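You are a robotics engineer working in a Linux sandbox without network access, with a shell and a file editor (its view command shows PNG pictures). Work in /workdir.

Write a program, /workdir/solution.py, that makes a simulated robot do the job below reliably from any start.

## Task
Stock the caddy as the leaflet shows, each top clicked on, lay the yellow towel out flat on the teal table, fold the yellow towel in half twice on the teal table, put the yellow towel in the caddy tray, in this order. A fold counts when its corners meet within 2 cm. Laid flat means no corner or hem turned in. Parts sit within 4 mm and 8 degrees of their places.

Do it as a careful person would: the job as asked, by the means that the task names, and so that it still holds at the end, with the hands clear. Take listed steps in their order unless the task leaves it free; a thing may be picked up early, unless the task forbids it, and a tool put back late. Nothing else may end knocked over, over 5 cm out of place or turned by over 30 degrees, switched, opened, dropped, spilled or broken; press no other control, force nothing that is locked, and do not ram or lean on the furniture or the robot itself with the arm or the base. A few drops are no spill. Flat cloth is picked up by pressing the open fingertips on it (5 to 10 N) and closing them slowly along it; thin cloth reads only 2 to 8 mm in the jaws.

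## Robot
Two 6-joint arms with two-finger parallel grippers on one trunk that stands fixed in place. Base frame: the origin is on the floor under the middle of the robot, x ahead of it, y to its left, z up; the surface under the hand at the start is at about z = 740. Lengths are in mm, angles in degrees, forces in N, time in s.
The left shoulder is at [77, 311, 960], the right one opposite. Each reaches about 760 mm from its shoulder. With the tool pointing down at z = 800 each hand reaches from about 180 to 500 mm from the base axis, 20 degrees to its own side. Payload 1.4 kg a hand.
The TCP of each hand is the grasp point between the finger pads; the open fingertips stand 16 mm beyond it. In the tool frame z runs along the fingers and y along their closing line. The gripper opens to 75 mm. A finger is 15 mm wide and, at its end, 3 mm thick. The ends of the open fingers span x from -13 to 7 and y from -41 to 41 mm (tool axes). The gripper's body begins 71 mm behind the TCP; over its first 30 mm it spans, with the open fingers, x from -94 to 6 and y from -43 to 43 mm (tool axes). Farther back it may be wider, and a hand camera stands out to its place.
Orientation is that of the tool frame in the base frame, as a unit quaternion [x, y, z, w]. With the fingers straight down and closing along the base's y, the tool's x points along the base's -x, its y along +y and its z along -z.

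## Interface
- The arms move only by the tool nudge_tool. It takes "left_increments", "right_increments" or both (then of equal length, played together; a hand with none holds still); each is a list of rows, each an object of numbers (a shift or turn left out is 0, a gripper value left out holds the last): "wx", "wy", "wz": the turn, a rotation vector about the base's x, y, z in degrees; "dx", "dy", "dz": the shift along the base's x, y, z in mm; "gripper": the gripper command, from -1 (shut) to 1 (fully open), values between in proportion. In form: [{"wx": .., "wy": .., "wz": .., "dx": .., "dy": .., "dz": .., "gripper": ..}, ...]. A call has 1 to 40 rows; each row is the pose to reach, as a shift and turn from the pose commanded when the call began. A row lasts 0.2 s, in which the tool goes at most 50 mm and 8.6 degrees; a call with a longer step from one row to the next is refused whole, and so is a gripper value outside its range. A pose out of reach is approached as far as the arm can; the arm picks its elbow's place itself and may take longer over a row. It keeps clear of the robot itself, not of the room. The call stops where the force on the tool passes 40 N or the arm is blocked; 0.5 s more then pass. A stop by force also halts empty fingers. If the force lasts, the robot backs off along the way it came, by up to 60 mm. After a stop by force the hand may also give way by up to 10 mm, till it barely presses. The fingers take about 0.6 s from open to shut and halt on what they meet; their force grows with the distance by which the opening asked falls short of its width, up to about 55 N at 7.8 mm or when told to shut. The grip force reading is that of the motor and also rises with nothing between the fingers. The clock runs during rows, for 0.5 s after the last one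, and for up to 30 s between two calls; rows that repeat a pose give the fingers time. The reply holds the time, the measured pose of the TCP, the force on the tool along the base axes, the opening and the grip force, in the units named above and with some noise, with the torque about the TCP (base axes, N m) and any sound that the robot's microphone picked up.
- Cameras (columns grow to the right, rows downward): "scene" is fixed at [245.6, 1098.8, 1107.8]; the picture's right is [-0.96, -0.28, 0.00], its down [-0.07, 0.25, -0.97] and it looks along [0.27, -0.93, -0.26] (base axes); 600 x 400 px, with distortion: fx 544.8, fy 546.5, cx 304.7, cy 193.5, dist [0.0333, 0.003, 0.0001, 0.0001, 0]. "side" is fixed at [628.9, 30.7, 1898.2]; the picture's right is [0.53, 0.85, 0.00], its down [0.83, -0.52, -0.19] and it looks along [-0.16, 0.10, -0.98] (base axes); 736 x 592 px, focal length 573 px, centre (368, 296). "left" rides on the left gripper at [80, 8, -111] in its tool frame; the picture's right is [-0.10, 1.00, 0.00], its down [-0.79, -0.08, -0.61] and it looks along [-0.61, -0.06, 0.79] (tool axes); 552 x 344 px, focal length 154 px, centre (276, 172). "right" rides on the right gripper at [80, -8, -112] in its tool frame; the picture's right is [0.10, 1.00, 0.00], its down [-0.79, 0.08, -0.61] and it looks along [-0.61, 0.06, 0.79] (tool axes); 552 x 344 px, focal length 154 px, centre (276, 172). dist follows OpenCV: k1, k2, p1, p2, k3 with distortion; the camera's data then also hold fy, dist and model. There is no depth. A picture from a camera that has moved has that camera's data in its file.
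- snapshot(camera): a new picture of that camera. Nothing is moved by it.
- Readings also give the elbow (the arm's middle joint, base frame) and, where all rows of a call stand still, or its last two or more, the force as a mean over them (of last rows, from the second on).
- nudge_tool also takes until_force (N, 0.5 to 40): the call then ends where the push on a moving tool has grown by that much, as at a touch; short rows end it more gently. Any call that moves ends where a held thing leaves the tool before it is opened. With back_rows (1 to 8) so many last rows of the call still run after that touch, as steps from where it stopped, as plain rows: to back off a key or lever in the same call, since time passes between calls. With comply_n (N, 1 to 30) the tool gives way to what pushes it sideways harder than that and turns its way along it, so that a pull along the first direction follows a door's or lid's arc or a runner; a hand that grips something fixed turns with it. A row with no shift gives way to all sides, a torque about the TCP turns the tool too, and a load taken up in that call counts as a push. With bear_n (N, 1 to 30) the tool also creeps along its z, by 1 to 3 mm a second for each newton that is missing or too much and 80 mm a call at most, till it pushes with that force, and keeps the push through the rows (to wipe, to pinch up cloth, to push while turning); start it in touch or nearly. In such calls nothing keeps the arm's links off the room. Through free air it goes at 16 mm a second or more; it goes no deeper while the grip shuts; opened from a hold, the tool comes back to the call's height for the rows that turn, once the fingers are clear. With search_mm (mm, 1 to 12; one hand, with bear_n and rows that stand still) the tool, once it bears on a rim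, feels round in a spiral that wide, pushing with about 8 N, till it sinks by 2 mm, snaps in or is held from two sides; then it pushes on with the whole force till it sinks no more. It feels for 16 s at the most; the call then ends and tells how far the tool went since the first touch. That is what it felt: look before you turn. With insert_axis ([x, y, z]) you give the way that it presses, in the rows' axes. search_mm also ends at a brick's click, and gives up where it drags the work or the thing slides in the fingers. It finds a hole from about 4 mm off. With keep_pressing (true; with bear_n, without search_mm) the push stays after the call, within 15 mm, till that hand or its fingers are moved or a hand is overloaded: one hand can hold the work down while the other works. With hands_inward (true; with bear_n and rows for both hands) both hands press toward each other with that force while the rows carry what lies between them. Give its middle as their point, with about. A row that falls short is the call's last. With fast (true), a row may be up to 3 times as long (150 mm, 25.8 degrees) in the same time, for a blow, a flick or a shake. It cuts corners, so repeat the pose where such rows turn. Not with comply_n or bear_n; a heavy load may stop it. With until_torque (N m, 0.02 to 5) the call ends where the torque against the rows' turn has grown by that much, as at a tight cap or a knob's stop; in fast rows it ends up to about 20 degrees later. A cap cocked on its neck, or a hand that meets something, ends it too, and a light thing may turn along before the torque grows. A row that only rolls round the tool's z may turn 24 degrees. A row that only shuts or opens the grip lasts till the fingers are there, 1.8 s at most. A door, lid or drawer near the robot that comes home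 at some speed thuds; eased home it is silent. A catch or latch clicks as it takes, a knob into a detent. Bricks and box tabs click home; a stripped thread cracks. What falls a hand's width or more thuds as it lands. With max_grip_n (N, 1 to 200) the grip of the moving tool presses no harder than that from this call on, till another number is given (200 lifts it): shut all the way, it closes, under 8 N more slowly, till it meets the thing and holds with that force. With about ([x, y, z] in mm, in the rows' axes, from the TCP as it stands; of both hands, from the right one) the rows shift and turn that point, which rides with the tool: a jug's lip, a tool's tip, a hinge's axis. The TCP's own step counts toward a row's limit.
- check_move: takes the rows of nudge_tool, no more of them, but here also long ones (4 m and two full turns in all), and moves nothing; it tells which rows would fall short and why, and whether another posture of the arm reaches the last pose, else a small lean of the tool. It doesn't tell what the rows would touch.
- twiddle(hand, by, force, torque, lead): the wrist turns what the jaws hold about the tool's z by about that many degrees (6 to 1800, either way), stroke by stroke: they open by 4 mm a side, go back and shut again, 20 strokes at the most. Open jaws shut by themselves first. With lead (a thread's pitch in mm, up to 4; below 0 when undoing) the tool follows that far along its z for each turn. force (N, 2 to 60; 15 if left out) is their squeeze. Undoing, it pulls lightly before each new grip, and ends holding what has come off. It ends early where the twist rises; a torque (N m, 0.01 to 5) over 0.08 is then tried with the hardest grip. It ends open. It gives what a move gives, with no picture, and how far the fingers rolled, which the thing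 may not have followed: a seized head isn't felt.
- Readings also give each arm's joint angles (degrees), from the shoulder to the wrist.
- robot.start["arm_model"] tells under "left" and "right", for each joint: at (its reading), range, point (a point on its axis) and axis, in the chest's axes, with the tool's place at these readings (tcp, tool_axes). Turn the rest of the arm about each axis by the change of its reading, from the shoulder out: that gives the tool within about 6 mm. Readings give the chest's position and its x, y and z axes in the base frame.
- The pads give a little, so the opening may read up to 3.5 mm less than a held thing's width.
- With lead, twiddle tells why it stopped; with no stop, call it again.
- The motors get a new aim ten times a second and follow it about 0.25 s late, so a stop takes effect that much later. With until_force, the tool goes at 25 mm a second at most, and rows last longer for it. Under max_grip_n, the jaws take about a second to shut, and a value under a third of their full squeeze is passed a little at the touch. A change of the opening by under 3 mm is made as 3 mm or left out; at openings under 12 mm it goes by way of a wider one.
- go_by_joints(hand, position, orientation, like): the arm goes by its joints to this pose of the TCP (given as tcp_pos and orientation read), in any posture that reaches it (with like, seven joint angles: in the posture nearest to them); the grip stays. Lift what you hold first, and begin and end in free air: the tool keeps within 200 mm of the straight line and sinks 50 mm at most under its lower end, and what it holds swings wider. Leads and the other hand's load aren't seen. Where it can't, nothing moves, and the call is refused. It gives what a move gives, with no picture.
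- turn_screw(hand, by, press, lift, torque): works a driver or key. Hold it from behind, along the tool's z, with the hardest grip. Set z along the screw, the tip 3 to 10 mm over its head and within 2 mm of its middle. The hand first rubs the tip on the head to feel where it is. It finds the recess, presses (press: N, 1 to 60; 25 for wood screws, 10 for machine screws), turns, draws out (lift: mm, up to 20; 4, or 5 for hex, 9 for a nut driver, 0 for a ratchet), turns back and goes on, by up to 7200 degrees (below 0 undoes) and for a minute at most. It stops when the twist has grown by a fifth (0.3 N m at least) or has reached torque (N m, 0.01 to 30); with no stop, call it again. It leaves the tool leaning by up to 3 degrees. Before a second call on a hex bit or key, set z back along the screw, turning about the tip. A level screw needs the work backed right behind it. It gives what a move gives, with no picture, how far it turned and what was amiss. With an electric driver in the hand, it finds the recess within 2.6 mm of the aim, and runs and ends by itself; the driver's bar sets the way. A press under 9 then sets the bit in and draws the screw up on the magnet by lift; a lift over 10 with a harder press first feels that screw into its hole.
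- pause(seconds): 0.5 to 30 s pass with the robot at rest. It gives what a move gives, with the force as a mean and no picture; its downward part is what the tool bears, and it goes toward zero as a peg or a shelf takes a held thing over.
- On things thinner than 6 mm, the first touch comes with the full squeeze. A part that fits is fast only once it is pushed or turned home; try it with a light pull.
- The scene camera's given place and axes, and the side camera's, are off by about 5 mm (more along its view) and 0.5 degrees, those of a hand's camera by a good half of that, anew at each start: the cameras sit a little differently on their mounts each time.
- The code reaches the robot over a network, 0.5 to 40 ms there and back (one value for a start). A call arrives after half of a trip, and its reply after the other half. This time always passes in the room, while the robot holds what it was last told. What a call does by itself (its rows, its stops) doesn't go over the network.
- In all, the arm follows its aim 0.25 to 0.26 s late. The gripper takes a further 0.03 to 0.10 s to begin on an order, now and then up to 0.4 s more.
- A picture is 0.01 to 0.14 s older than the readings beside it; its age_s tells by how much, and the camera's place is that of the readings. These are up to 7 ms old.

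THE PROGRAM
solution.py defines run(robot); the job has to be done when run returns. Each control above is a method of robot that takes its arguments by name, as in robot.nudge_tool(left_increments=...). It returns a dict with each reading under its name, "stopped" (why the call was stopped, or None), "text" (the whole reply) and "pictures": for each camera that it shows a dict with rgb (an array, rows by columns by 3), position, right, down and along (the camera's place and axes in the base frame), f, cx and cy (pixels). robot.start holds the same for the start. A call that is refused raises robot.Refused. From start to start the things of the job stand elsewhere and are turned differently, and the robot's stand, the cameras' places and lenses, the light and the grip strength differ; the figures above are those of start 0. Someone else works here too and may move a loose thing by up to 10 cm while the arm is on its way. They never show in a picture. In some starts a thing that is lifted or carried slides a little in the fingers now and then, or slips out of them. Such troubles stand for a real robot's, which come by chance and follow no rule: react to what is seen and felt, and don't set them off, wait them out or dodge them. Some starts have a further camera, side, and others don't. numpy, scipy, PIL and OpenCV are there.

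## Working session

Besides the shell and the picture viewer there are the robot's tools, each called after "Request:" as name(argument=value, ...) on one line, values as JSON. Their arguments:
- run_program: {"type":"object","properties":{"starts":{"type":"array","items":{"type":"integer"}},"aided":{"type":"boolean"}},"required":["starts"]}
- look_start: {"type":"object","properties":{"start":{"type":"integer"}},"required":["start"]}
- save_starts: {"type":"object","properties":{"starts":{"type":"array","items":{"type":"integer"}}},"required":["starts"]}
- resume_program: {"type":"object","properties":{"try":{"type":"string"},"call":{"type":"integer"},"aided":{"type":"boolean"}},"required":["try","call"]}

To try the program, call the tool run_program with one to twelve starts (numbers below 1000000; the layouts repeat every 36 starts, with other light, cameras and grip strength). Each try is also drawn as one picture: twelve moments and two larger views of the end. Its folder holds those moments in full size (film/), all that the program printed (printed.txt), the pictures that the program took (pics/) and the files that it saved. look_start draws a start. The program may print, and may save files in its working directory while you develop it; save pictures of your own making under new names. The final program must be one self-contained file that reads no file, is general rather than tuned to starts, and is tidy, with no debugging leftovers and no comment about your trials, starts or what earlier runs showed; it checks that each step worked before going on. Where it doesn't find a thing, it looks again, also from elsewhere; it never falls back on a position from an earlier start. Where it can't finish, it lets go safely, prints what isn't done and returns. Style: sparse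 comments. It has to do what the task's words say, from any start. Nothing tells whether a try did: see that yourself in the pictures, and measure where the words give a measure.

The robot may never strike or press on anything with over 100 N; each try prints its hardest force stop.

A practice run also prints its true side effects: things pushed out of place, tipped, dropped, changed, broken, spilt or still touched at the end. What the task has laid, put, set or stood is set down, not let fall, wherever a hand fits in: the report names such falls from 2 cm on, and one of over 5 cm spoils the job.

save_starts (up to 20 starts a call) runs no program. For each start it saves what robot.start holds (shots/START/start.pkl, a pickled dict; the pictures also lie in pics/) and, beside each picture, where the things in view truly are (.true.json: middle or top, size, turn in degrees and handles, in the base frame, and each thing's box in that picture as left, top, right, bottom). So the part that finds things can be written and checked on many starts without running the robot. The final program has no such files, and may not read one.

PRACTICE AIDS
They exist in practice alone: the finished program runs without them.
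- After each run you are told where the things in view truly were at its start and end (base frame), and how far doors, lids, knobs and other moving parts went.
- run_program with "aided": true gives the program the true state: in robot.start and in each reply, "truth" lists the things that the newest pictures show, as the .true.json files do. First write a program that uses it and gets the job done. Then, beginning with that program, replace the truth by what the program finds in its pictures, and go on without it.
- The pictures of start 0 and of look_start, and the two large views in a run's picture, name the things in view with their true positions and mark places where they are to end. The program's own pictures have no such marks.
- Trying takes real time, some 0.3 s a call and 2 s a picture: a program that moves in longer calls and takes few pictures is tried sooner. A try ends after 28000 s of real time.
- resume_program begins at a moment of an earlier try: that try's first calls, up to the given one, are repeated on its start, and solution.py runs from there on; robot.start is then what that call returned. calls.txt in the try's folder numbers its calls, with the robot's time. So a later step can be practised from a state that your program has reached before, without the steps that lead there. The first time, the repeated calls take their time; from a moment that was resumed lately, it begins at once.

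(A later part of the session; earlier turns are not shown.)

View /workdir/v/a.png

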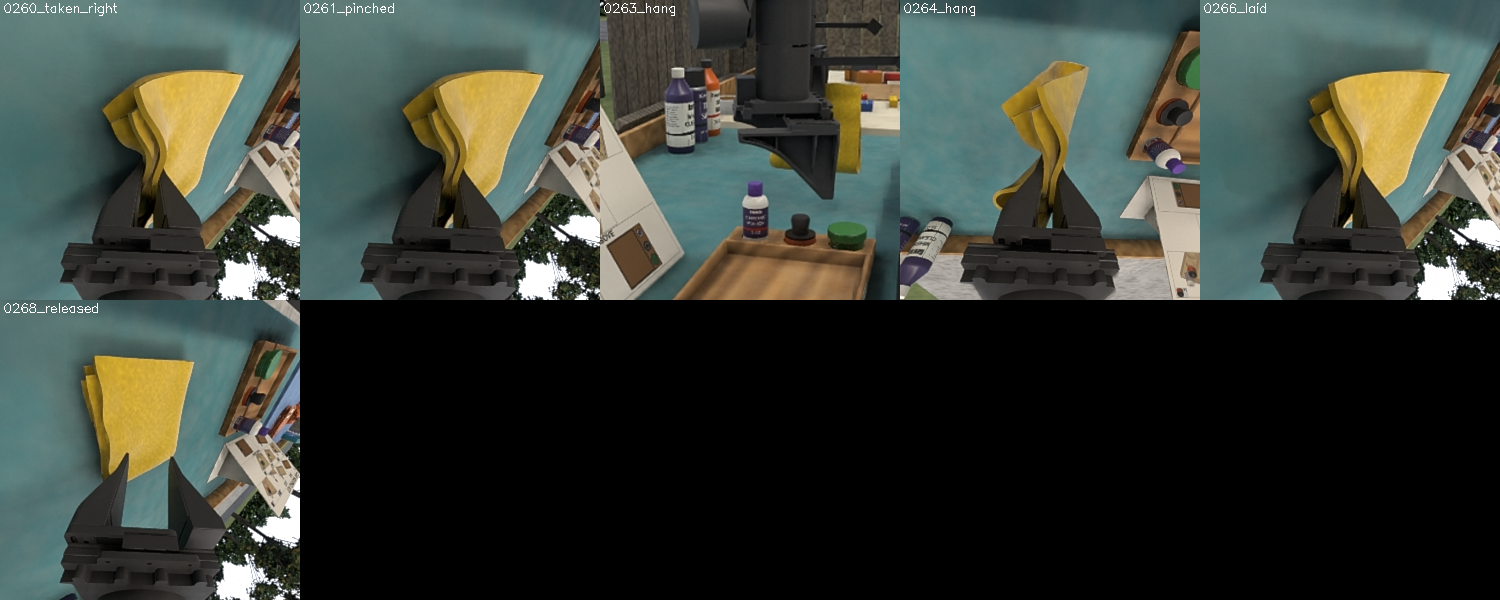

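```bash
cd /workdir; wc -l src/*.py; ls runs | tail -12; cat src/a_base.py
```

```text
   214 src/a_base.py
   238 src/b_view.py
   278 src/c_scene.py
   224 src/d_parts.py
   209 src/e_motion.py
   180 src/f_look.py
   286 src/g_stock.py
   132 src/h_shape.py
   258 src/i_towel.py
   249 src/j_fold.py
    10 src/y_main.py
   129 src/z_dev.py
  2407 total
013_start27
013_start3
013_start4
013_start5
013_start6
014_start1
015_start18
016_start1
017_start1
018_start1
019_start1
020_start1
"""Stock the caddy, lay the towel flat, fold it twice and put it in the tray.

The hand cameras first calibrate both arms against the caddy and the table. All places are
in that calibrated frame (mm), with the table's top at z = TABLE.
"""
import copy
import itertools
import re

import cv2
import numpy as np

TABLE = 740.0
TIP = 16.0
OPEN = 75.0
UP = np.array([0.0, 0.0, 1.0])
DOWN = np.diag([-1.0, 1.0, -1.0])
norm = np.linalg.norm


class Failure(Exception):
    pass


def turn(vector):
    return cv2.Rodrigues(np.asarray(vector, float))[0]


def turn_of(rotation):
    return cv2.Rodrigues(np.ascontiguousarray(rotation))[0].ravel()


def unit(vector):
    return vector / (norm(vector, axis=-1, keepdims=True) + 1e-12)


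def cross(a, b):
    return a[..., 0] * b[..., 1] - a[..., 1] * b[..., 0]


def heading(degrees):
    return np.array([np.cos(np.radians(degrees)), np.sin(np.radians(degrees))])


def bearing(vector):
    return float(np.degrees(np.arctan2(vector[1], vector[0])))


def wrap(degrees, period=360.0):
    return (degrees + period / 2) % period - period / 2


def at_height(xy, height):
    return np.array([xy[0], xy[1], TABLE + height])


def attitude(yaw, tilt=0.0, lean=0.0):
    """The tool with its back toward yaw, its fingers swung that way by tilt and leftward by lean."""
    yaw, tilt, lean = np.radians([yaw, tilt, lean])
    return turn([0, 0, yaw]) @ turn([0, -tilt, 0]) @ turn([lean, 0, 0]) @ DOWN


def swung(R, way, degrees):
    """The attitude with its fingers swung that way."""
    return turn(np.radians(degrees) * np.array([way[1], -way[0], 0])) @ R


def rings(profile, count=40):
    angles = np.linspace(0, 2 * np.pi, count, endpoint=False)
    return np.vstack([np.c_[r * np.cos(angles), r * np.sin(angles), np.full(count, z)] for r, z in profile])


def line(a, b, count, margin=0.0):
    return np.asarray(a, float) + np.linspace(margin, 1 - margin, count)[:, None] * np.subtract(b, a)


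def hand_points(opening):
    """Points on the fingers, the gripper's body, the wrist and the camera, in the tool frame."""
    points = []
    for z, front, thick in ((16, -8, 3), (7, -15, 5), (-4, -22, 7), (-14, -31, 10), (-24, -40, 14), (-39, -62, 20),
                            (-50, -92, 25), (-66, -92, 25)):
        points += [(x, side * (opening / 2 + y), z) for x in np.linspace(front, 5, 2 + (5 - front) // 14)
                   for y in (0, thick) for side in (-1, 1)]
    points += [(x, y, z) for x in np.linspace(-94, 6, 7) for y in np.linspace(-45, 45, 6) for z in (-66, -90)]
    points += [(x, y, z) for x in (40, 72, 88, 104) for y in (-20, 0, 20) for z in (-102, -118, -134)]
    return np.vstack([points, rings([(32, -115), (32, -140), (32, -165)], 10) - [44, 0, 0],
                      rings([(50, -180), (50, -220)], 12) - [65, 0, 0]])


class Model:
    """An arm's kinematics, with the errors of its joint readings, its camera mount and its base."""

    JOINTS = [0, 1, 3, 4, 5, 6]
    # Joint offsets, mount shift, mount turn, base shift, base tilt, sag of four joints per N m.
    MEAN = np.r_[np.zeros(16), np.radians([-0.9, 0.04, 0.0, 0.35, 0.6])]
    SPREAD = np.r_[np.radians([0.5, 0.7, 0.7, 3, 3, 3]), 3.5, 3, 3.5, np.radians([0.35] * 3), 12, 4, 4,
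                   np.radians([0.25, 0.4, 0.04, 0.04, 0.3, 0.4])]
    PLAY = np.radians([0.1, 0.05, 0.05, 0.07, 0.07, 0.07])
    MASSES = np.array([1.4, 1.0, 0.4, 0.4, 0.9])
    STIFFNESS = np.array([78.0, 78.0, 78.0, 11.0, 10.0, 10.0])

    def __init__(self, start, side):
        told, chest = start["arm_model"][side], np.array(start["chest position"]).round()
        self.zero = np.radians(told["at"])[self.JOINTS]
        self.limits = np.radians(np.add(told["range"], [3, -3]))[self.JOINTS].T
        self.points = np.array(told["point"])[self.JOINTS] + chest
        self.axes = unit(np.array(told["axis"])[self.JOINTS])
        self.tcp = np.array(told["tcp"]) + chest
        self.frame = turn(turn_of(np.array(told["tool_axes"]).T))
        self.base = self.points[0]
        picture = start["pictures"][side]
        p, R = self.chain(np.radians(start[side + "_joint angles"])[self.JOINTS])[:2]
        self.mount = (picture["position"] - p) @ R
        self.mount_axes = R.T @ turn(turn_of(np.column_stack([picture[k] for k in ("right", "down", "along")])))
        self.errors = self.MEAN.copy()
        self.fingers = None

    def chain(self, q):
        R, t, points, axes = np.eye(3), np.zeros(3), [], []
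        for point, axis, angle in zip(self.points, self.axes, q - self.zero):
            points.append(R @ point + t)
            axes.append(R @ axis)
            step = turn(axis * angle)
            t, R = t + R @ (point - step @ point), R @ step
        return R @ self.tcp + t, R @ self.frame, np.array(points), np.array(axes)

    def load(self, q):
        p, R, points, axes = self.chain(q)
        centres = np.vstack([(points[1:4] + points[2:5]) / 2, points[5], p + R @ [-35, 0, -100]])
        arms = [self.MASSES[j - 1:] @ (centres[j - 1:] - points[j]) for j in range(1, 5)]
        return 9.81e-3 * (np.cross(arms, -UP) * axes[1:5]).sum(1)

    def offsets(self, q):
        return self.errors[:6] + np.r_[0, self.errors[17:] * self.load(q), 0]

    def tool(self, q):
        p, R = self.chain(q + self.offsets(q))[:2]
        tilt = turn([*self.errors[15:17], 0])
        return self.base + self.errors[12:15] + tilt @ (p - self.base), tilt @ R

    def eye(self):
        """The camera's place and axes in the tool frame."""
        return self.mount + self.errors[6:9], turn(self.errors[9:12]) @ self.mount_axes

    def camera(self, q):
        """The camera's pose, and how its shift and turn follow from the errors."""
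        (p, R), (shift, axes) = self.tool(q), self.eye()
        place = p + R @ shift
        read, frame, points, spins = self.chain(q + self.errors[:6])
        joints = np.r_[np.cross(spins, read + frame @ shift - points).T, spins.T]
        slope = np.zeros((6, len(self.errors)))
        slope[:, :6], slope[:, 17:] = joints, joints[:, 1:5] * self.load(q)
        slope[:3, 6:9], slope[3:, 9:12], slope[:3, 12:15] = R, R, np.eye(3)
        slope[:, 15:17] = np.r_[np.cross(np.eye(3)[:2], place - self.base).T, np.eye(3)[:, :2]]
        return place, R @ axes, slope

    def solve(self, p, R, limits, q=None):
        """Joint angles for a pose, and by how much they miss it. At a joint's end the attitude gives way first."""
        if q is None:
            radial, way = bearing(p - self.base), self.axes[0, 2]
            swing = np.degrees(np.arctan2(R[:2, 2] @ heading(radial), -R[2, 2]))
            q = np.radians([way * radial, 50, 90, 50 - swing, 90, way * wrap(radial + 90 - bearing(R[:, 1]))])
        for _ in range(40):
            q = np.clip(q, *limits)
            got, frame, points, axes = self.chain(q)
            miss = np.r_[p - got, 200 * turn_of(R @ frame.T)]
            J = np.r_[np.cross(axes, got - points).T, 200 * axes.T]
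            step = np.linalg.solve(J.T @ J + 25 * np.eye(6), J.T @ miss)
            stuck = np.where(step < 0, q <= limits[0], q >= limits[1])
            if stuck.any():
                weights = np.repeat([1, 0.2], 3)
                J = J * weights[:, None] * ~stuck
                step = np.linalg.solve(J.T @ J + 25 * np.eye(6), J.T @ (weights * miss))
            if norm(step) < 1e-4:
                break
            q = q + step * min(1, 0.4 / np.abs(step).max())
        return np.clip(q, *limits), norm(miss)

    def joints(self, p, R):
        """The joint readings that bring the tool to this pose, and by how much they miss it."""
        tilt = turn([*self.errors[15:17], 0])
        q, miss = self.solve(self.base + tilt.T @ (p - self.base - self.errors[12:15]), tilt.T @ R,
                             self.limits + self.errors[:6])
        return q - self.offsets(q - self.errors[:6]), miss

    def attainable(self, track):
        """The commanded (place, attitude, opening) items, kept within the joints' ranges."""
        q, items = None, []
        for p, R, opening in track:
            q, miss = self.solve(p, R, self.limits, q)
            items.append((p, R, opening) if miss < 0.5 else (*self.chain(q)[:2], opening))
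        return items

    def bend(self, p, R):
        """The elbow's angle at this pose, or 0 where it is out of reach. A stretched arm shakes and reads badly."""
        q, miss = self.joints(p, R)
        return np.degrees(q[2]) * (miss < 0.5)

    def reaches(self, p, R, bend=25.0):
        return self.bend(p, R) > bend

    def body(self, p, R):
        """Points on the hand and on the forearm at this pose."""
        elbow, wrist = self.chain(self.joints(p, R)[0])[2][2:4]
        around = rings([(70, 0), (45, 55), (45, -55)], 8)
        return np.vstack([p + hand_points(50) @ R.T, (line(elbow, wrist, 6)[:, None] + around).reshape(-1, 3)])

    def command(self, p, R, force=None):
        """The pose to ask for, so that the soft joints rest at (p, R) and push with that force."""
        q = self.joints(p, R)[0]
        if force is not None:
            got, _, points, axes = self.chain(q)
            q = q + 1e-3 * np.cross(axes, got - points) @ force / self.STIFFNESS
        return self.chain(q)[:2]
```

```bash
cd /workdir; cat src/i_towel.py src/j_fold.py
```

```text
def tip_of(R):
    """The way from the TCP to the lowest part of the fingertips."""
    x = np.clip(-1.5 - 40 * R[2, 0], -8, 5)
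    return np.r_[(R @ [x, 0, TIP])[:2], min((R @ [edge, 0, TIP])[2] for edge in (-8, 5))]


def tip_pose(xy, height, R):
    return at_height(xy, height) - tip_of(R), R


def toward(R, way):
    """The jaws' closing line on the table, in the sense of that way, and shortened where it runs across it."""
    closing = unit(R[:2, 1])
    return closing * np.clip(2 * closing @ way, -1, 1)


class Grip:
    """A pinch at the cloth's rim: the outer finger sweeps the rim against the inner one, which stays at the anchor.

    On a pile of layers the hand leans, and more as it shuts, so that the outer finger still reaches the table.
    """

    def __init__(self, corner, yaw, tilt, bite, leans=(0, 0)):
        self.corner, self.yaw, self.tilt, self.leans = corner, yaw, tilt, leans
        self.way, self.aligned = toward(attitude(yaw), corner.inward), abs(heading(yaw + 90) @ corner.inward)
        self.bite = bite if self.aligned > 0.85 else max(bite, 34.0)
        gap = self.bite + 7
        self.opening = gap / np.cos(np.radians(leans[0]))
        self.xy = corner.xy + (self.bite - gap / 2) * corner.inward
        self.anchor = self.xy + gap / 2 * self.way

    def at(self, corner):
        return Grip(corner, self.yaw, self.tilt, self.bite, self.leans)

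    def attitude(self, lean):
        return swung(attitude(self.yaw, self.tilt), unit(self.way), lean)

    def pose(self, height=0.0, opening=None):
        """The tool's pose at that opening, with the outer fingertip at that height."""
        opening = self.opening if opening is None else opening
        lean = np.interp(opening, [13, self.opening], self.leans[::-1])
        across, rise = heading(lean)
        return tip_pose(self.anchor - opening / 2 * across * self.way, height + (opening / 2 + 3) * rise, self.attitude(lean))


class Handler:
    """Looks at the towel, pinches it, carries it and lets it go."""

    PRESS = 6.5

    def __init__(self, cell):
        self.cell, self.scene, self.rig = cell, cell.scene, cell.rig
        self.left, self.right = cell.arms
        self.shape, self.views = None, []
        self.last = self.scene.towel.corners.mean(0) if self.scene.towel else self.scene.caddy.xy - [0, 500]

    def outlook(self, arm, points, known, sides, other):
        """The free pose from which the camera shows most of what isn't known of the points, and what it adds."""
        (shift, axes), options = arm.model.eye(), []
        for dx, dy, height in itertools.product((-240, -170, -100, -30), sides, (200, 270)):
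            spot = np.maximum(points[:, :2].mean(0) + [dx, dy * arm.sign], [215, -700])
            for turned, tilt in itertools.product(range(-90, 91, 30), (-18, 0, 18, 36)):
                p, R = at_height(spot, height), attitude(arm.radial(spot) + turned, tilt)
                rays = points - p - R @ shift
                u, v, depth = (rays @ R @ axes).T
                sight = (abs(u) < 1.65 * depth) & (abs(v) < depth) & ((abs(u) > 0.75 * depth) | (v < -0.22 * depth))
                gain = sight * ~Trunk.hides(p + R @ shift, rays) * sharpness(rays) ** 2
                options.append((np.exp(-4 * (known + gain)).mean() + abs(turned) / 3000, p, R, gain))
        for _, p, R, gain in sorted(options, key=lambda option: option[0])[:200]:
            if (arm.model.reaches(p, R, 50) and clearance([(p, R)], OPEN, self.scene.obstacles()) > 25
                    and all(apart(arm.model.body(p, R), body) > 50 for body in other)):
                return (p, R), gain
        return None, 0.0

    def views_of(self, xy, sides=(130, 220)):
        """New views of these places on the table, by both hands where they can."""
        points, goals, known = np.c_[xy, np.full(len(xy), TABLE)], {}, 0.0
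        first = self.cell.nearest_arm(xy.mean(0))
        for arm in (first, self.cell.other(first)):
            goal, gain = self.outlook(arm, points, known, sides, [hand.model.body(*goals[hand]) for hand in goals])
            known = known + gain
            if goal:
                goals[arm] = goal
            else:
                self.cell.park(arm)
        if goals:
            self.cell.go_together(goals)
        return [self.snap(arm) for arm in goals]

    def snap(self, arm):
        view = arm.snap()
        self.scene.register(view)
        return view

    def look(self, reach=200):
        """Finds the towel's whole outline."""
        home = self.scene.caddy.xy - [0, 380]
        for xy in (self.last, home, home - [0, 300], home + [150, -150], self.scene.caddy.xy, self.last):
            grid = Grid(xy - 400, xy + 400, 2)
            self.views = self.views_of(xy + Grid((-reach, -reach), (reach + 1, reach + 1), reach / 4).xy.reshape(-1, 2))
            for more in range(3, -1, -1):
                shape = Shape(self.views, grid)
                if shape.area < 6000:
                    break
                self.shape, self.last, self.scene.towel = shape, shape.centre, Heap(shape.outline)
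                hidden = shape.hidden()
                hidden = hidden[hidden[:, 0] > self.cell.near_edge() + 8]
                if len(hidden) < 8 or not more:
                    show(self, "shape")  #dev
                    return shape
                beyond = hidden[::3] + 50 * unit(hidden[::3] - shape.centre)
                self.views += self.views_of(np.r_[hidden[::3], beyond], (-100, 0, 130, 220))
        raise Failure("the towel is not to be found")

    def grips(self, arm, corner, bite, least=0.0, wanted=None, leans=(0, 0)):
        """Ways to pinch a corner, as (cost, grip), the cheapest first."""
        radial, found = arm.radial(corner.xy), []
        obstacles = self.scene.obstacles(self.scene.towel)
        if corner.xy[0] < self.cell.near_edge() + 6:
            return []
        for yaw in bearing(corner.inward) + np.arange(0, 360, 15):
            turned, options = wrap(yaw - radial), []
            for tilt in (0, 10, 18, 25, 31, 37, 43) if abs(turned) < 100 else ():
                grip = Grip(corner, radial + turned, tilt, bite, leans)
                bend = arm.model.bend(*grip.pose()) if grip.aligned >= least else 0
                options += [(0.4 * tilt + 0.8 * max(52 - bend, 0), grip)] * int(bend > 24)
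                if bend > 52:
                    break
            if options:
                cost, grip = min(options, key=lambda option: option[0])
                room = clearance([grip.pose()], grip.opening, obstacles)
                pushed = clearance([arm.model.command(*grip.pose(), -self.PRESS * UP)], grip.opening, [Trunk], table=False)
                twist = 0 if wanted is None else max(abs(wrap(yaw - wanted)) - 55, 0) / 4
                if room > 5 and pushed > 12:
                    found.append((cost + abs(turned) / 25 + 25 * max(0.93 - grip.aligned, 0) + twist
                                  + 0.3 * max(25 - room, 0), grip))
        return sorted(found, key=lambda item: item[0])

    def pair(self, corners, wanted):
        """The best grips of both hands on two corners, and their cost."""
        options = [[(cost, grip, np.vstack([arm.model.body(*grip.pose(height, 0)) for height in (0, 70)]))
                    for cost, grip in self.grips(arm, corner, corner.bite, 0.8 * (corner.angle > 125), wanted)]
                   for arm, corner in zip(self.cell.arms, corners)]
        for left, right in sorted(itertools.product(*options), key=lambda two: two[0][0] + two[1][0]):
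            if apart(left[2], right[2]) > 50:
                return left[0] + right[0], {self.left: left[1], self.right: right[1]}
        return np.inf, None

    def take(self, grips, refine=None):
        """Pinches the cloth. Returns the grips as they were made, or None with the hands empty."""
        goals = {arm: arm.raised(*grip.pose(), TABLE + 100, 0) for arm, grip in grips.items()}
        if None in goals.values() or self.cell.go_together(goals):
            return None
        views = [self.snap(arm) for arm in grips]
        if not all(self.shape.agrees(view, grip.xy) for view, grip in zip(views, grips.values())):
            return None
        shape = Shape(self.views + views, self.shape.grid)
        corners = refine(shape) if refine else shape.corners(165)
        for arm, grip in grips.items():
            nearest = min(corners, key=lambda corner: norm(corner.xy - grip.corner.xy), default=grip.corner)
            note("take", arm.side, "yaw", int(grip.yaw), "tilt", grip.tilt, "al", grip.aligned, "bite", grip.bite, grip.corner.xy, "moved", nearest.xy - grip.corner.xy, "angle", int(nearest.angle), true_corner(self, nearest.xy))  #dev
            grips[arm] = grip.at(nearest) if norm(nearest.xy - grip.corner.xy) < 25 else grip
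            arm.trust_readings()
        self.rig.move({arm: [Step(*goals[arm], grip.opening), Step(*grip.pose(14), pace=14)] for arm, grip in grips.items()})
        push = -self.PRESS * UP
        for arm in grips:
            arm.trust_readings()
        self.rig.move({arm: [Step(*grip.pose(), pace=4), Step(*grip.pose(), force=push, rows=3),
                             Step(*grip.pose(), force=push, rows=2),
                             *(Step(*grip.pose(0, width), width, 1.1 * push, rows=2)
                               for width in np.linspace(grip.opening, 13, 5)[1:]),
                             Step(*grip.pose(0, 0), 0.0, 1.1 * push)] for arm, grip in grips.items()}, rest=2)
        note("shut", [(arm.width, arm.pose()[0] - grip.pose(0, 0)[0], arm.force[2]) for arm, grip in grips.items()])  #dev
        self.rig.move({arm: [Step(*grip.pose(0, 0), rows=2), Step(*grip.pose(14, 0), pace=7)] for arm, grip in grips.items()})
        held(self, grips, "taken")  #dev
        if self.holds(grips):
            return grips
        self.let_go({arm: -grip.corner.inward for arm, grip in grips.items()})
        return None

    @staticmethod
    def holds(arms):
        return all(arm.width > 0.8 for arm in arms)

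    def posture(self, arm, xy, height, yaw, least=0):
        """The most upright pose that has the fingertips there without stretching the arm."""
        radial, options = arm.radial(xy), []
        upright = attitude(radial + np.clip(wrap(yaw - radial), -104, 104))
        for swing in range(least, int(min(47 + height / 6, 85)), 3):
            pose = tip_pose(xy, height, arm.swung(upright, xy, swing))
            options.append((min(arm.model.bend(*pose), 48), swing, pose))
            if options[-1][0] == 48:
                break
        note("UNREACHED", arm.side, xy, height) if max(option[0] for option in options) < 20 else None  #dev
        return max(options, key=lambda option: option[:2])[2]

    def room(self, poses, opening=34.0):
        return clearance(poses, opening, self.scene.obstacles(self.scene.towel))

    def course(self, arm, places):
        """Poses through (xy, height, yaw) places, with the hand turned aside where it would come near something."""
        options = []
        for aside in (0, 25, -25, 50, -50):
            poses = [self.posture(arm, xy, height, yaw + aside * min(2.5 * (k + 1) / len(places), 1))
                     for k, (xy, height, yaw) in enumerate(places)]
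            options.append((self.room(poses) - abs(aside) / 10, poses))
            if self.room(poses) > 20:
                break
        note("course", arm.side, [round(option[0]) for option in options]) if len(options) > 1 else None  #dev
        return max(options, key=lambda option: option[0])[1]

    def carry(self, courses, pace=22.0, rest=1):
        """Takes the hands through their poses; tells whether the cloth is still held."""
        stopped = self.rig.move({arm: [Step(*pose, pace=pace) for pose in poses] for arm, poses in courses.items()}, rest)
        return self.holds(courses) and not stopped

    def steer(self, paths, pace=22.0, rest=1):
        return self.carry({arm: self.course(arm, places) for arm, places in paths.items()}, pace, rest)

    def tip(self, arm):
        p, R = arm.pose()
        return p + tip_of(R)

    def let_go(self, ways, stroke=0.0, opening=32.0):
        """Opens with the inner finger at rest; that finger then strokes the rim flat, the way the rim points."""
        plans = {}
        for arm, way in ways.items():
            p, R = arm.pose()
            arm.trust_readings()
            opened = p + np.r_[(opening - arm.width) / 2 * toward(R, way), 1 + opening / 2 * abs(R[2, 1])]
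            end = opened + np.r_[stroke * way, 0]
            plans[arm] = [Step(opened, R, opening), Step(opened, R), Step(end, R, pace=6), Step(end + 22 * UP, R, pace=8),
                          Step(*(arm.raised(end, R, end[2] + 70, 0) or (end + 40 * UP, R)), pace=20)]
        self.rig.move(plans, rest=0)

    def slip_off(self, arm, way, opening=40.0, slope=0.35):
        """Lets go with a leaning hand: the upper finger opens, and the lower one is drawn out that way."""
        p, R = arm.pose()
        arm.trust_readings()
        opened = p + (opening - arm.width) / 2 * R[:, 1] * np.sign(R[2, 1])
        out = opened + 32 * np.r_[way, slope]
        arm.move(Step(opened, R, opening, rows=3), Step(opened, R), Step(out, R, pace=6), Step(out + 60 * UP, R, pace=15), rest=0)

    def abandon(self, arms):
        """Lowers what is still held onto the table, and lets go."""
        note("ABANDON", [(arm.side, arm.width) for arm in arms])  #dev
        for arm in [arm for arm in arms if self.holds([arm])]:
            tip, yaw = self.tip(arm), bearing(arm.pose()[1][:, 1]) - 90
            xy = np.array([max(tip[0], self.cell.near_edge() + 150), min(tip[1], self.scene.caddy.xy[1] - 280)])
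            self.cell.park(self.cell.other(arm)) if not self.holds([self.cell.other(arm)]) else None
            self.steer({arm: [(xy, max(tip[2] - TABLE, 30), yaw), (xy + [60, 0], 25, yaw)]})
            self.let_go({arm: heading(0)})
            self.last = xy
        shut = {arm: heading(0) for arm in arms if arm.asked < 20}
        if shut:
            self.let_go(shut)


class Folder(Handler):
    """Lays the towel flat, folds it twice and puts it in the tray."""

    def __init__(self, cell):
        super().__init__(cell)
        self.dropped = np.zeros((0, 2))

    def run(self):
        folds = None
        for _ in range(12):
            checkpoint(self, "pass")  #dev
            self.look(200 if not folds else 160)
            if self.is_flat() and self.fold_once():
                folds = 1
            elif folds and self.is_folded(1):
                folds = 2
                self.fold_again()
            elif folds == 2 and self.is_folded(2):
                if self.stow():
                    return
            else:
                if folds: return  #dev
                folds = None
                self.improve()
        raise Failure("the towel is not folded in the tray")

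    def bounds(self):
        """How far left the towel may lie, and the x of its far hem when it is laid out."""
        far = max(self.cell.near_edge() + Shape.SIDE + 24, 590.0)
        limit = min(self.scene.caddy.world([[-113, -148, 0], [113, -148, 0]])[:, 1].min() - 45, 100 - (far - 590) / 2)
        while self.scene.leaflet and self.scene.leaflet.gap(at_height((far - 20, limit), 0)) < 75:
            limit -= 5
        return limit, far

    def is_flat(self):
        quad, sides, stray = self.shape.measure()
        note("flat?", sides, "stray", stray, "area", self.shape.area / Shape.SIDE ** 2, quad and np.array([c.angle for c in quad]))  #dev
        return np.abs(sides - 328).max() < 18 and stray < 12.5 and self.shape.area > 0.955 * Shape.SIDE ** 2

    def is_folded(self, folds):
        quad, sides, stray = self.shape.measure()
        wanted = [172, 172, 330, 330] if folds == 1 else [174] * 4
        return np.abs(np.sort(sides) - wanted).max() < 25 and stray < 20

    def promise(self, a, b):
        """How likely two corners of the outline are the ends of one hem, and a hem that wasn't just tried."""
        count, distance = len(self.shape.outline), norm(a.xy - b.xy)
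        rim = Shape.STEP * min((a.index - b.index) % count, (b.index - a.index) % count)
        straight = np.exp(-((distance - Shape.SIDE) / 20) ** 2 - ((rim - distance) / 20) ** 2)
        again = all((norm(self.dropped - corner.xy, axis=1) < 70).any() for corner in (a, b))
        return (a.likeness + b.likeness + 0.8 * min(distance / Shape.SIDE, 1) + straight * a.likeness * b.likeness
                - max(rim - Shape.SIDE - 30, 0) / 150 - max(distance - Shape.SIDE - 15, 0) / 40 - 0.8 * again)

    def improve(self):
        shape, (limit, far) = self.shape, self.bounds()
        corners = shape.corners(160)
        pairs = sorted(((self.promise(*two), two) for two in itertools.combinations(corners, 2)
                        if norm(two[0].xy - two[1].xy) > 120), key=lambda item: -item[0])
        shift = np.array([far - 170 - shape.centre[0], limit - shape.outline[:, 1].max()])
        options = []
        for promise, two in pairs[:6]:
            if options and promise < max(option[0] for option in options):
                break
            for order in (two, two[::-1]):
                across = bearing(order[0].xy - order[1].xy)
                if abs(wrap(across - 90)) < 115:
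                    cost, grips = self.pair(order, across - 90)
                    note("pair", promise, order[0].xy, order[1].xy, cost)  #dev
                    if grips:
                        options.append((promise - cost / 100 - 0.15 * (not self.trails(grips)), grips))
        merit, grips = max(options, key=lambda option: option[0], default=(-9, None))
        self.dropped = np.zeros((0, 2))
        if norm(shift) > 60 and pairs and merit < pairs[0][0] - 0.6 and self.drag(corners, shift):
            return
        if grips:
            self.hang_out(grips)

    def drag(self, corners, shift):
        """Pulls the towel along by its leading corner."""
        for corner in sorted(corners, key=lambda corner: 0.5 * max(corner.angle - 100, 0) - corner.xy @ unit(shift)):
            options = [(cost + norm(corner.xy + shift - arm.model.base[:2]) / 20, arm, grip) for arm in self.cell.arms
                       for cost, grip in self.grips(arm, corner, corner.bite, 0.8 * (corner.angle > 125))[:1]]
            if options:
                _, arm, grip = min(options, key=lambda option: option[0])
                note("drag", arm.side, corner.xy, shift)  #dev
                self.cell.park(self.cell.other(arm))
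                if self.take({arm: grip}):
                    end = grip.xy + shift
                    self.steer({arm: [(xy, 18, grip.yaw) for xy in line(grip.anchor, end, 5)[1:]] + [(end, 7, grip.yaw)]})
                    self.let_go({arm: -corner.inward})
                    self.last = self.last + shift
                return True
        return False

    def trails(self, grips):
        """Whether the cloth lies on the robot's side of the hands, once these are side by side."""
        left, right = grips[self.left].corner, grips[self.right].corner
        return cross(left.xy - right.xy, left.inward + right.inward) > 0

    def hang_out(self, grips):
        """Lifts the towel with both hands, draws it taut between them and drags it down onto the table."""
        grips = self.take(grips)
        if grips is None:
            return
        left, right = grips[self.left].anchor, grips[self.right].anchor
        middle, span, across = (left + right) / 2, norm(left - right), bearing(left - right)
        turned, (limit, far) = wrap(90 - across), self.bounds()

        def places(stations):
            return {arm: [(np.array(centre) + arm.sign * width / 2 * heading(across + share * turned), height,
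                           grips[arm].yaw + share * turned) for centre, width, height, share in stations] for arm in grips}

        top = np.array([far - 290, limit - Shape.SIDE / 2])
        rise = [(middle + t * (top - middle), span, height, t) for t, height in ((0, 60), (0.25, 170), (0.6, 290), (1, 370))]
        good = self.steer(places(rise), 28)
        for _ in range(9):
            if not good:
                break
            asked = span + 22
            top[1] = limit - 20 - max(asked, 290) / 2
            good = self.steer(places([(top, asked, 370, 1)]), 12, 2)
            span = norm(self.tip(self.left) - self.tip(self.right))
            if span < asked - 9:
                break
        note("stretch", asked, span, self.left.force, self.right.force) if good else None  #dev
        held(self, grips, "taut")  #dev
        y, drop = top[1], 325 if span < 360 else 255
        way = 1 if span < 360 and self.trails(grips) else -1
        start, end = (max(far - 410, 215), far - 22) if way > 0 else (far - 270 + drop, far - 305)
        stations = [((start, y), span, drop + 12, 1)]
        stations += [((x, y), span, height, 1) for x, height in line((start, drop + 12), (end - 35 * way, 25), 7)[1:]]
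        note("lay", way, start, end)  #dev
        if good and self.steer(places(stations[:1]), 22, 3) and self.steer(places(stations[1:] + [((end, y), span, 7, 1)]), 20):
            held(self, grips, "laid")  #dev
            self.dropped = np.array([self.tip(arm)[:2] for arm in grips])
            self.let_go({arm: unit(np.array([way * (span < 360), arm.sign])) for arm in grips}, 18)
            self.last = np.array([end - way * drop * 0.45, y])
        else:
            self.abandon(grips)

    def plan_fold(self):
        """The grips on the far or on the near hem, and the corners that they are to meet."""
        quad, plans = self.shape.quad(), []
        k = int(np.argmax([quad[k].xy[0] + quad[k - 1].xy[0] for k in range(4)]))
        far, near = (quad[k], quad[k - 1]), (quad[k - 3], quad[k - 2])
        for corners, partners, extra in ((far, near, 0), (near, far, 40)):
            if all(norm(corner.xy - arm.model.base[:2]) < 680 for arm, corner in zip(self.cell.arms, partners)):
                cost, grips = self.pair(corners, bearing(far[0].xy - far[1].xy) - 90)
                plans += [(cost + extra, grips, partners)] if grips else []
        note("fold plans", [round(plan[0]) for plan in plans])  #dev
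        return min(plans, key=lambda plan: plan[0])[1:] if plans else None

    @staticmethod
    def arch(grip, goal, height):
        """The way of a fold onto the goal, and the fingertips' path as (progress, xy, height)."""
        way = unit(goal - grip.corner.xy)
        end = grip.anchor + 2 * ((grip.corner.xy + goal) / 2 - grip.anchor) @ way * way
        apex = 0.42 * norm(end - grip.anchor)
        return way, [(t, grip.anchor + t * (end - grip.anchor), max(rise * apex, height))
                     for t, rise in ((0.1, 0.3), (0.3, 0.72), (0.45, 1), (0.55, 1), (0.75, 0.65), (0.95, 0.25), (1, 0))]

    def turn_over(self, arm, grip, goal):
        """The poses that fold a gripped corner onto the goal, and the way that corner then points."""
        way, path = self.arch(grip, goal, 10)
        twist, options = 2 * wrap(bearing(way) - grip.yaw - 90, 180), []
        for share, least in itertools.product((1, 0.75, 0.5, 0.25, 0), (24, 12, 0)):
            poses = [self.posture(arm, xy, height, grip.yaw + share * twist * min(1.2 * t, 1), least * (t > 0.5))
                     for t, xy, height in path]
            options.append((min(self.room(poses[4:]), 22), -len(options), poses))
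            if options[-1][0] == 22:
                break
        note("arch", arm.side, "twist", twist, share, least, "end", path[-1][1])  #dev
        return max(options)[2], 2 * (grip.corner.inward @ way) * way - grip.corner.inward

    def fold_once(self):
        """Folds the flat towel in half. Returns False where it doesn't lie within the hands' reach."""
        plan = self.plan_fold()
        grips = plan and self.take(plan[0])
        if grips:
            arches = {arm: self.turn_over(arm, grips[arm], goal.xy) for arm, goal in zip(grips, plan[1])}
            if self.carry({arm: poses for arm, (poses, _) in arches.items()}, 16):
                held(self, grips, "over")  #dev
                self.let_go({arm: way for arm, (_, way) in arches.items()})
                self.last = (self.last + (plan[1][0].xy + plan[1][1].xy) / 2) / 2
            else:
                self.abandon(grips)
        return bool(plan)

    @staticmethod
    def middles(shape):
        quad = shape.quad() or []
        return [Corner((a.xy + b.xy) / 2, (heading(bearing(b.xy - a.xy) + 1), heading(bearing(b.xy - a.xy) + 179)),
                       (norm(b.xy - a.xy) / 2,) * 2) for a, b in zip(quad, quad[1:] + quad[:1])]

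    def fold_again(self, bite=30, leans=(7, 14), lean=45, short=0.0, opening=40.0, slope=0.35):
        checkpoint(self, "fold again")  #dev
        goal, _, _, end = sorted(self.middles(self.shape), key=lambda middle: middle.xy[1])
        arm = self.right
        options = self.grips(arm, end, bite, 0.99, leans=leans)
        self.cell.park(self.left)
        grips = self.take({arm: options[0][1]}, self.middles)
        if grips is None:
            return
        grip = grips[arm]
        way, path = self.arch(grip, goal.xy + short * unit(end.xy - goal.xy), 13)
        twist = 2 * wrap(bearing(way) - grip.yaw - 90, 180)
        poses = [tip_pose(xy, height, turn(np.radians(t * twist) * UP) @ grip.attitude(leans[1] - min(1.2 * t, 1) * (lean + leans[1])))
                 for t, xy, height in path]
        note("bends", [int(arm.model.bend(*pose)) for pose in poses], self.room(poses), "end", path[-1][1], "twist", twist)  #dev
        if self.carry({arm: poses}, 12):
            held(self, grips, "over")  #dev
            self.slip_off(arm, way, opening, slope) if lean > 20 else self.let_go({arm: way})
            self.last = self.last + Shape.SIDE / 4 * way
        else:
            self.abandon(grips)

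    def stow(self, bite=48, leans=(14, 42), lean=42, aside=28, carry_lean=42, roll=0):
        checkpoint(self, "stow")  #dev
        arm, caddy = self.left, self.scene.caddy

        def creases(shape):
            return [Corner(side.xy + aside * side.edges[0], side.edges, side.lengths) for side in self.middles(shape)]

        crease = max(creases(self.shape), key=lambda side: side.xy[1])
        options = self.grips(arm, crease, bite, 0.99, leans=leans)
        self.cell.park(self.right)
        grips = self.take({arm: options[0][1]}, creases)
        if grips is None:
            return False
        grip = grips[arm]
        inward, swing = grip.corner.inward, np.radians(wrap(np.degrees(caddy.pose[2]) - 90 - bearing(grip.corner.inward)))
        lift = [tip_pose(grip.anchor + shift * inward, height, grip.attitude(leans[1]))
                for shift, height in ((12, 50), (40, 95), (70, 140), (60, 200), (30, 270))]
        R, end = turn(swing * UP) @ grip.attitude(lean), 132 - grip.bite
        over = [tip_pose(caddy.world([-aside, -70, 0])[:2], 270, R)]
        down = [tip_pose(caddy.world([-aside, y, 0])[:2], height, R)
                for y, height in ((-72, 185), (-45, 155), (-5, 128), (35, 95), (end - 18, 58), (end, 26))]
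        note("bends", [int(arm.model.bend(*pose)) for pose in lift + over + down], [round(self.room([pose])) for pose in down], "end", end)  #dev
        if not self.carry({arm: lift + over}, 20, 3):
            return self.abandon(grips)
        held(self, grips, "carried")  #dev
        for k in range(0, 6, 2): self.carry({arm: down[k:k + 2]}, 12); held(self, grips, "in tray")  #dev
        self.slip_off(arm, heading(np.degrees(caddy.pose[2]) + 90), 40, 1.3)
        self.last = tray = caddy.world(Caddy.TRAY)[:2]
        self.views = self.views_of(tray + Grid((-120, -120), (121, 121), 30).xy.reshape(-1, 2), (-100, 0, 130))
        show(self, "end")  #dev
        return True
```

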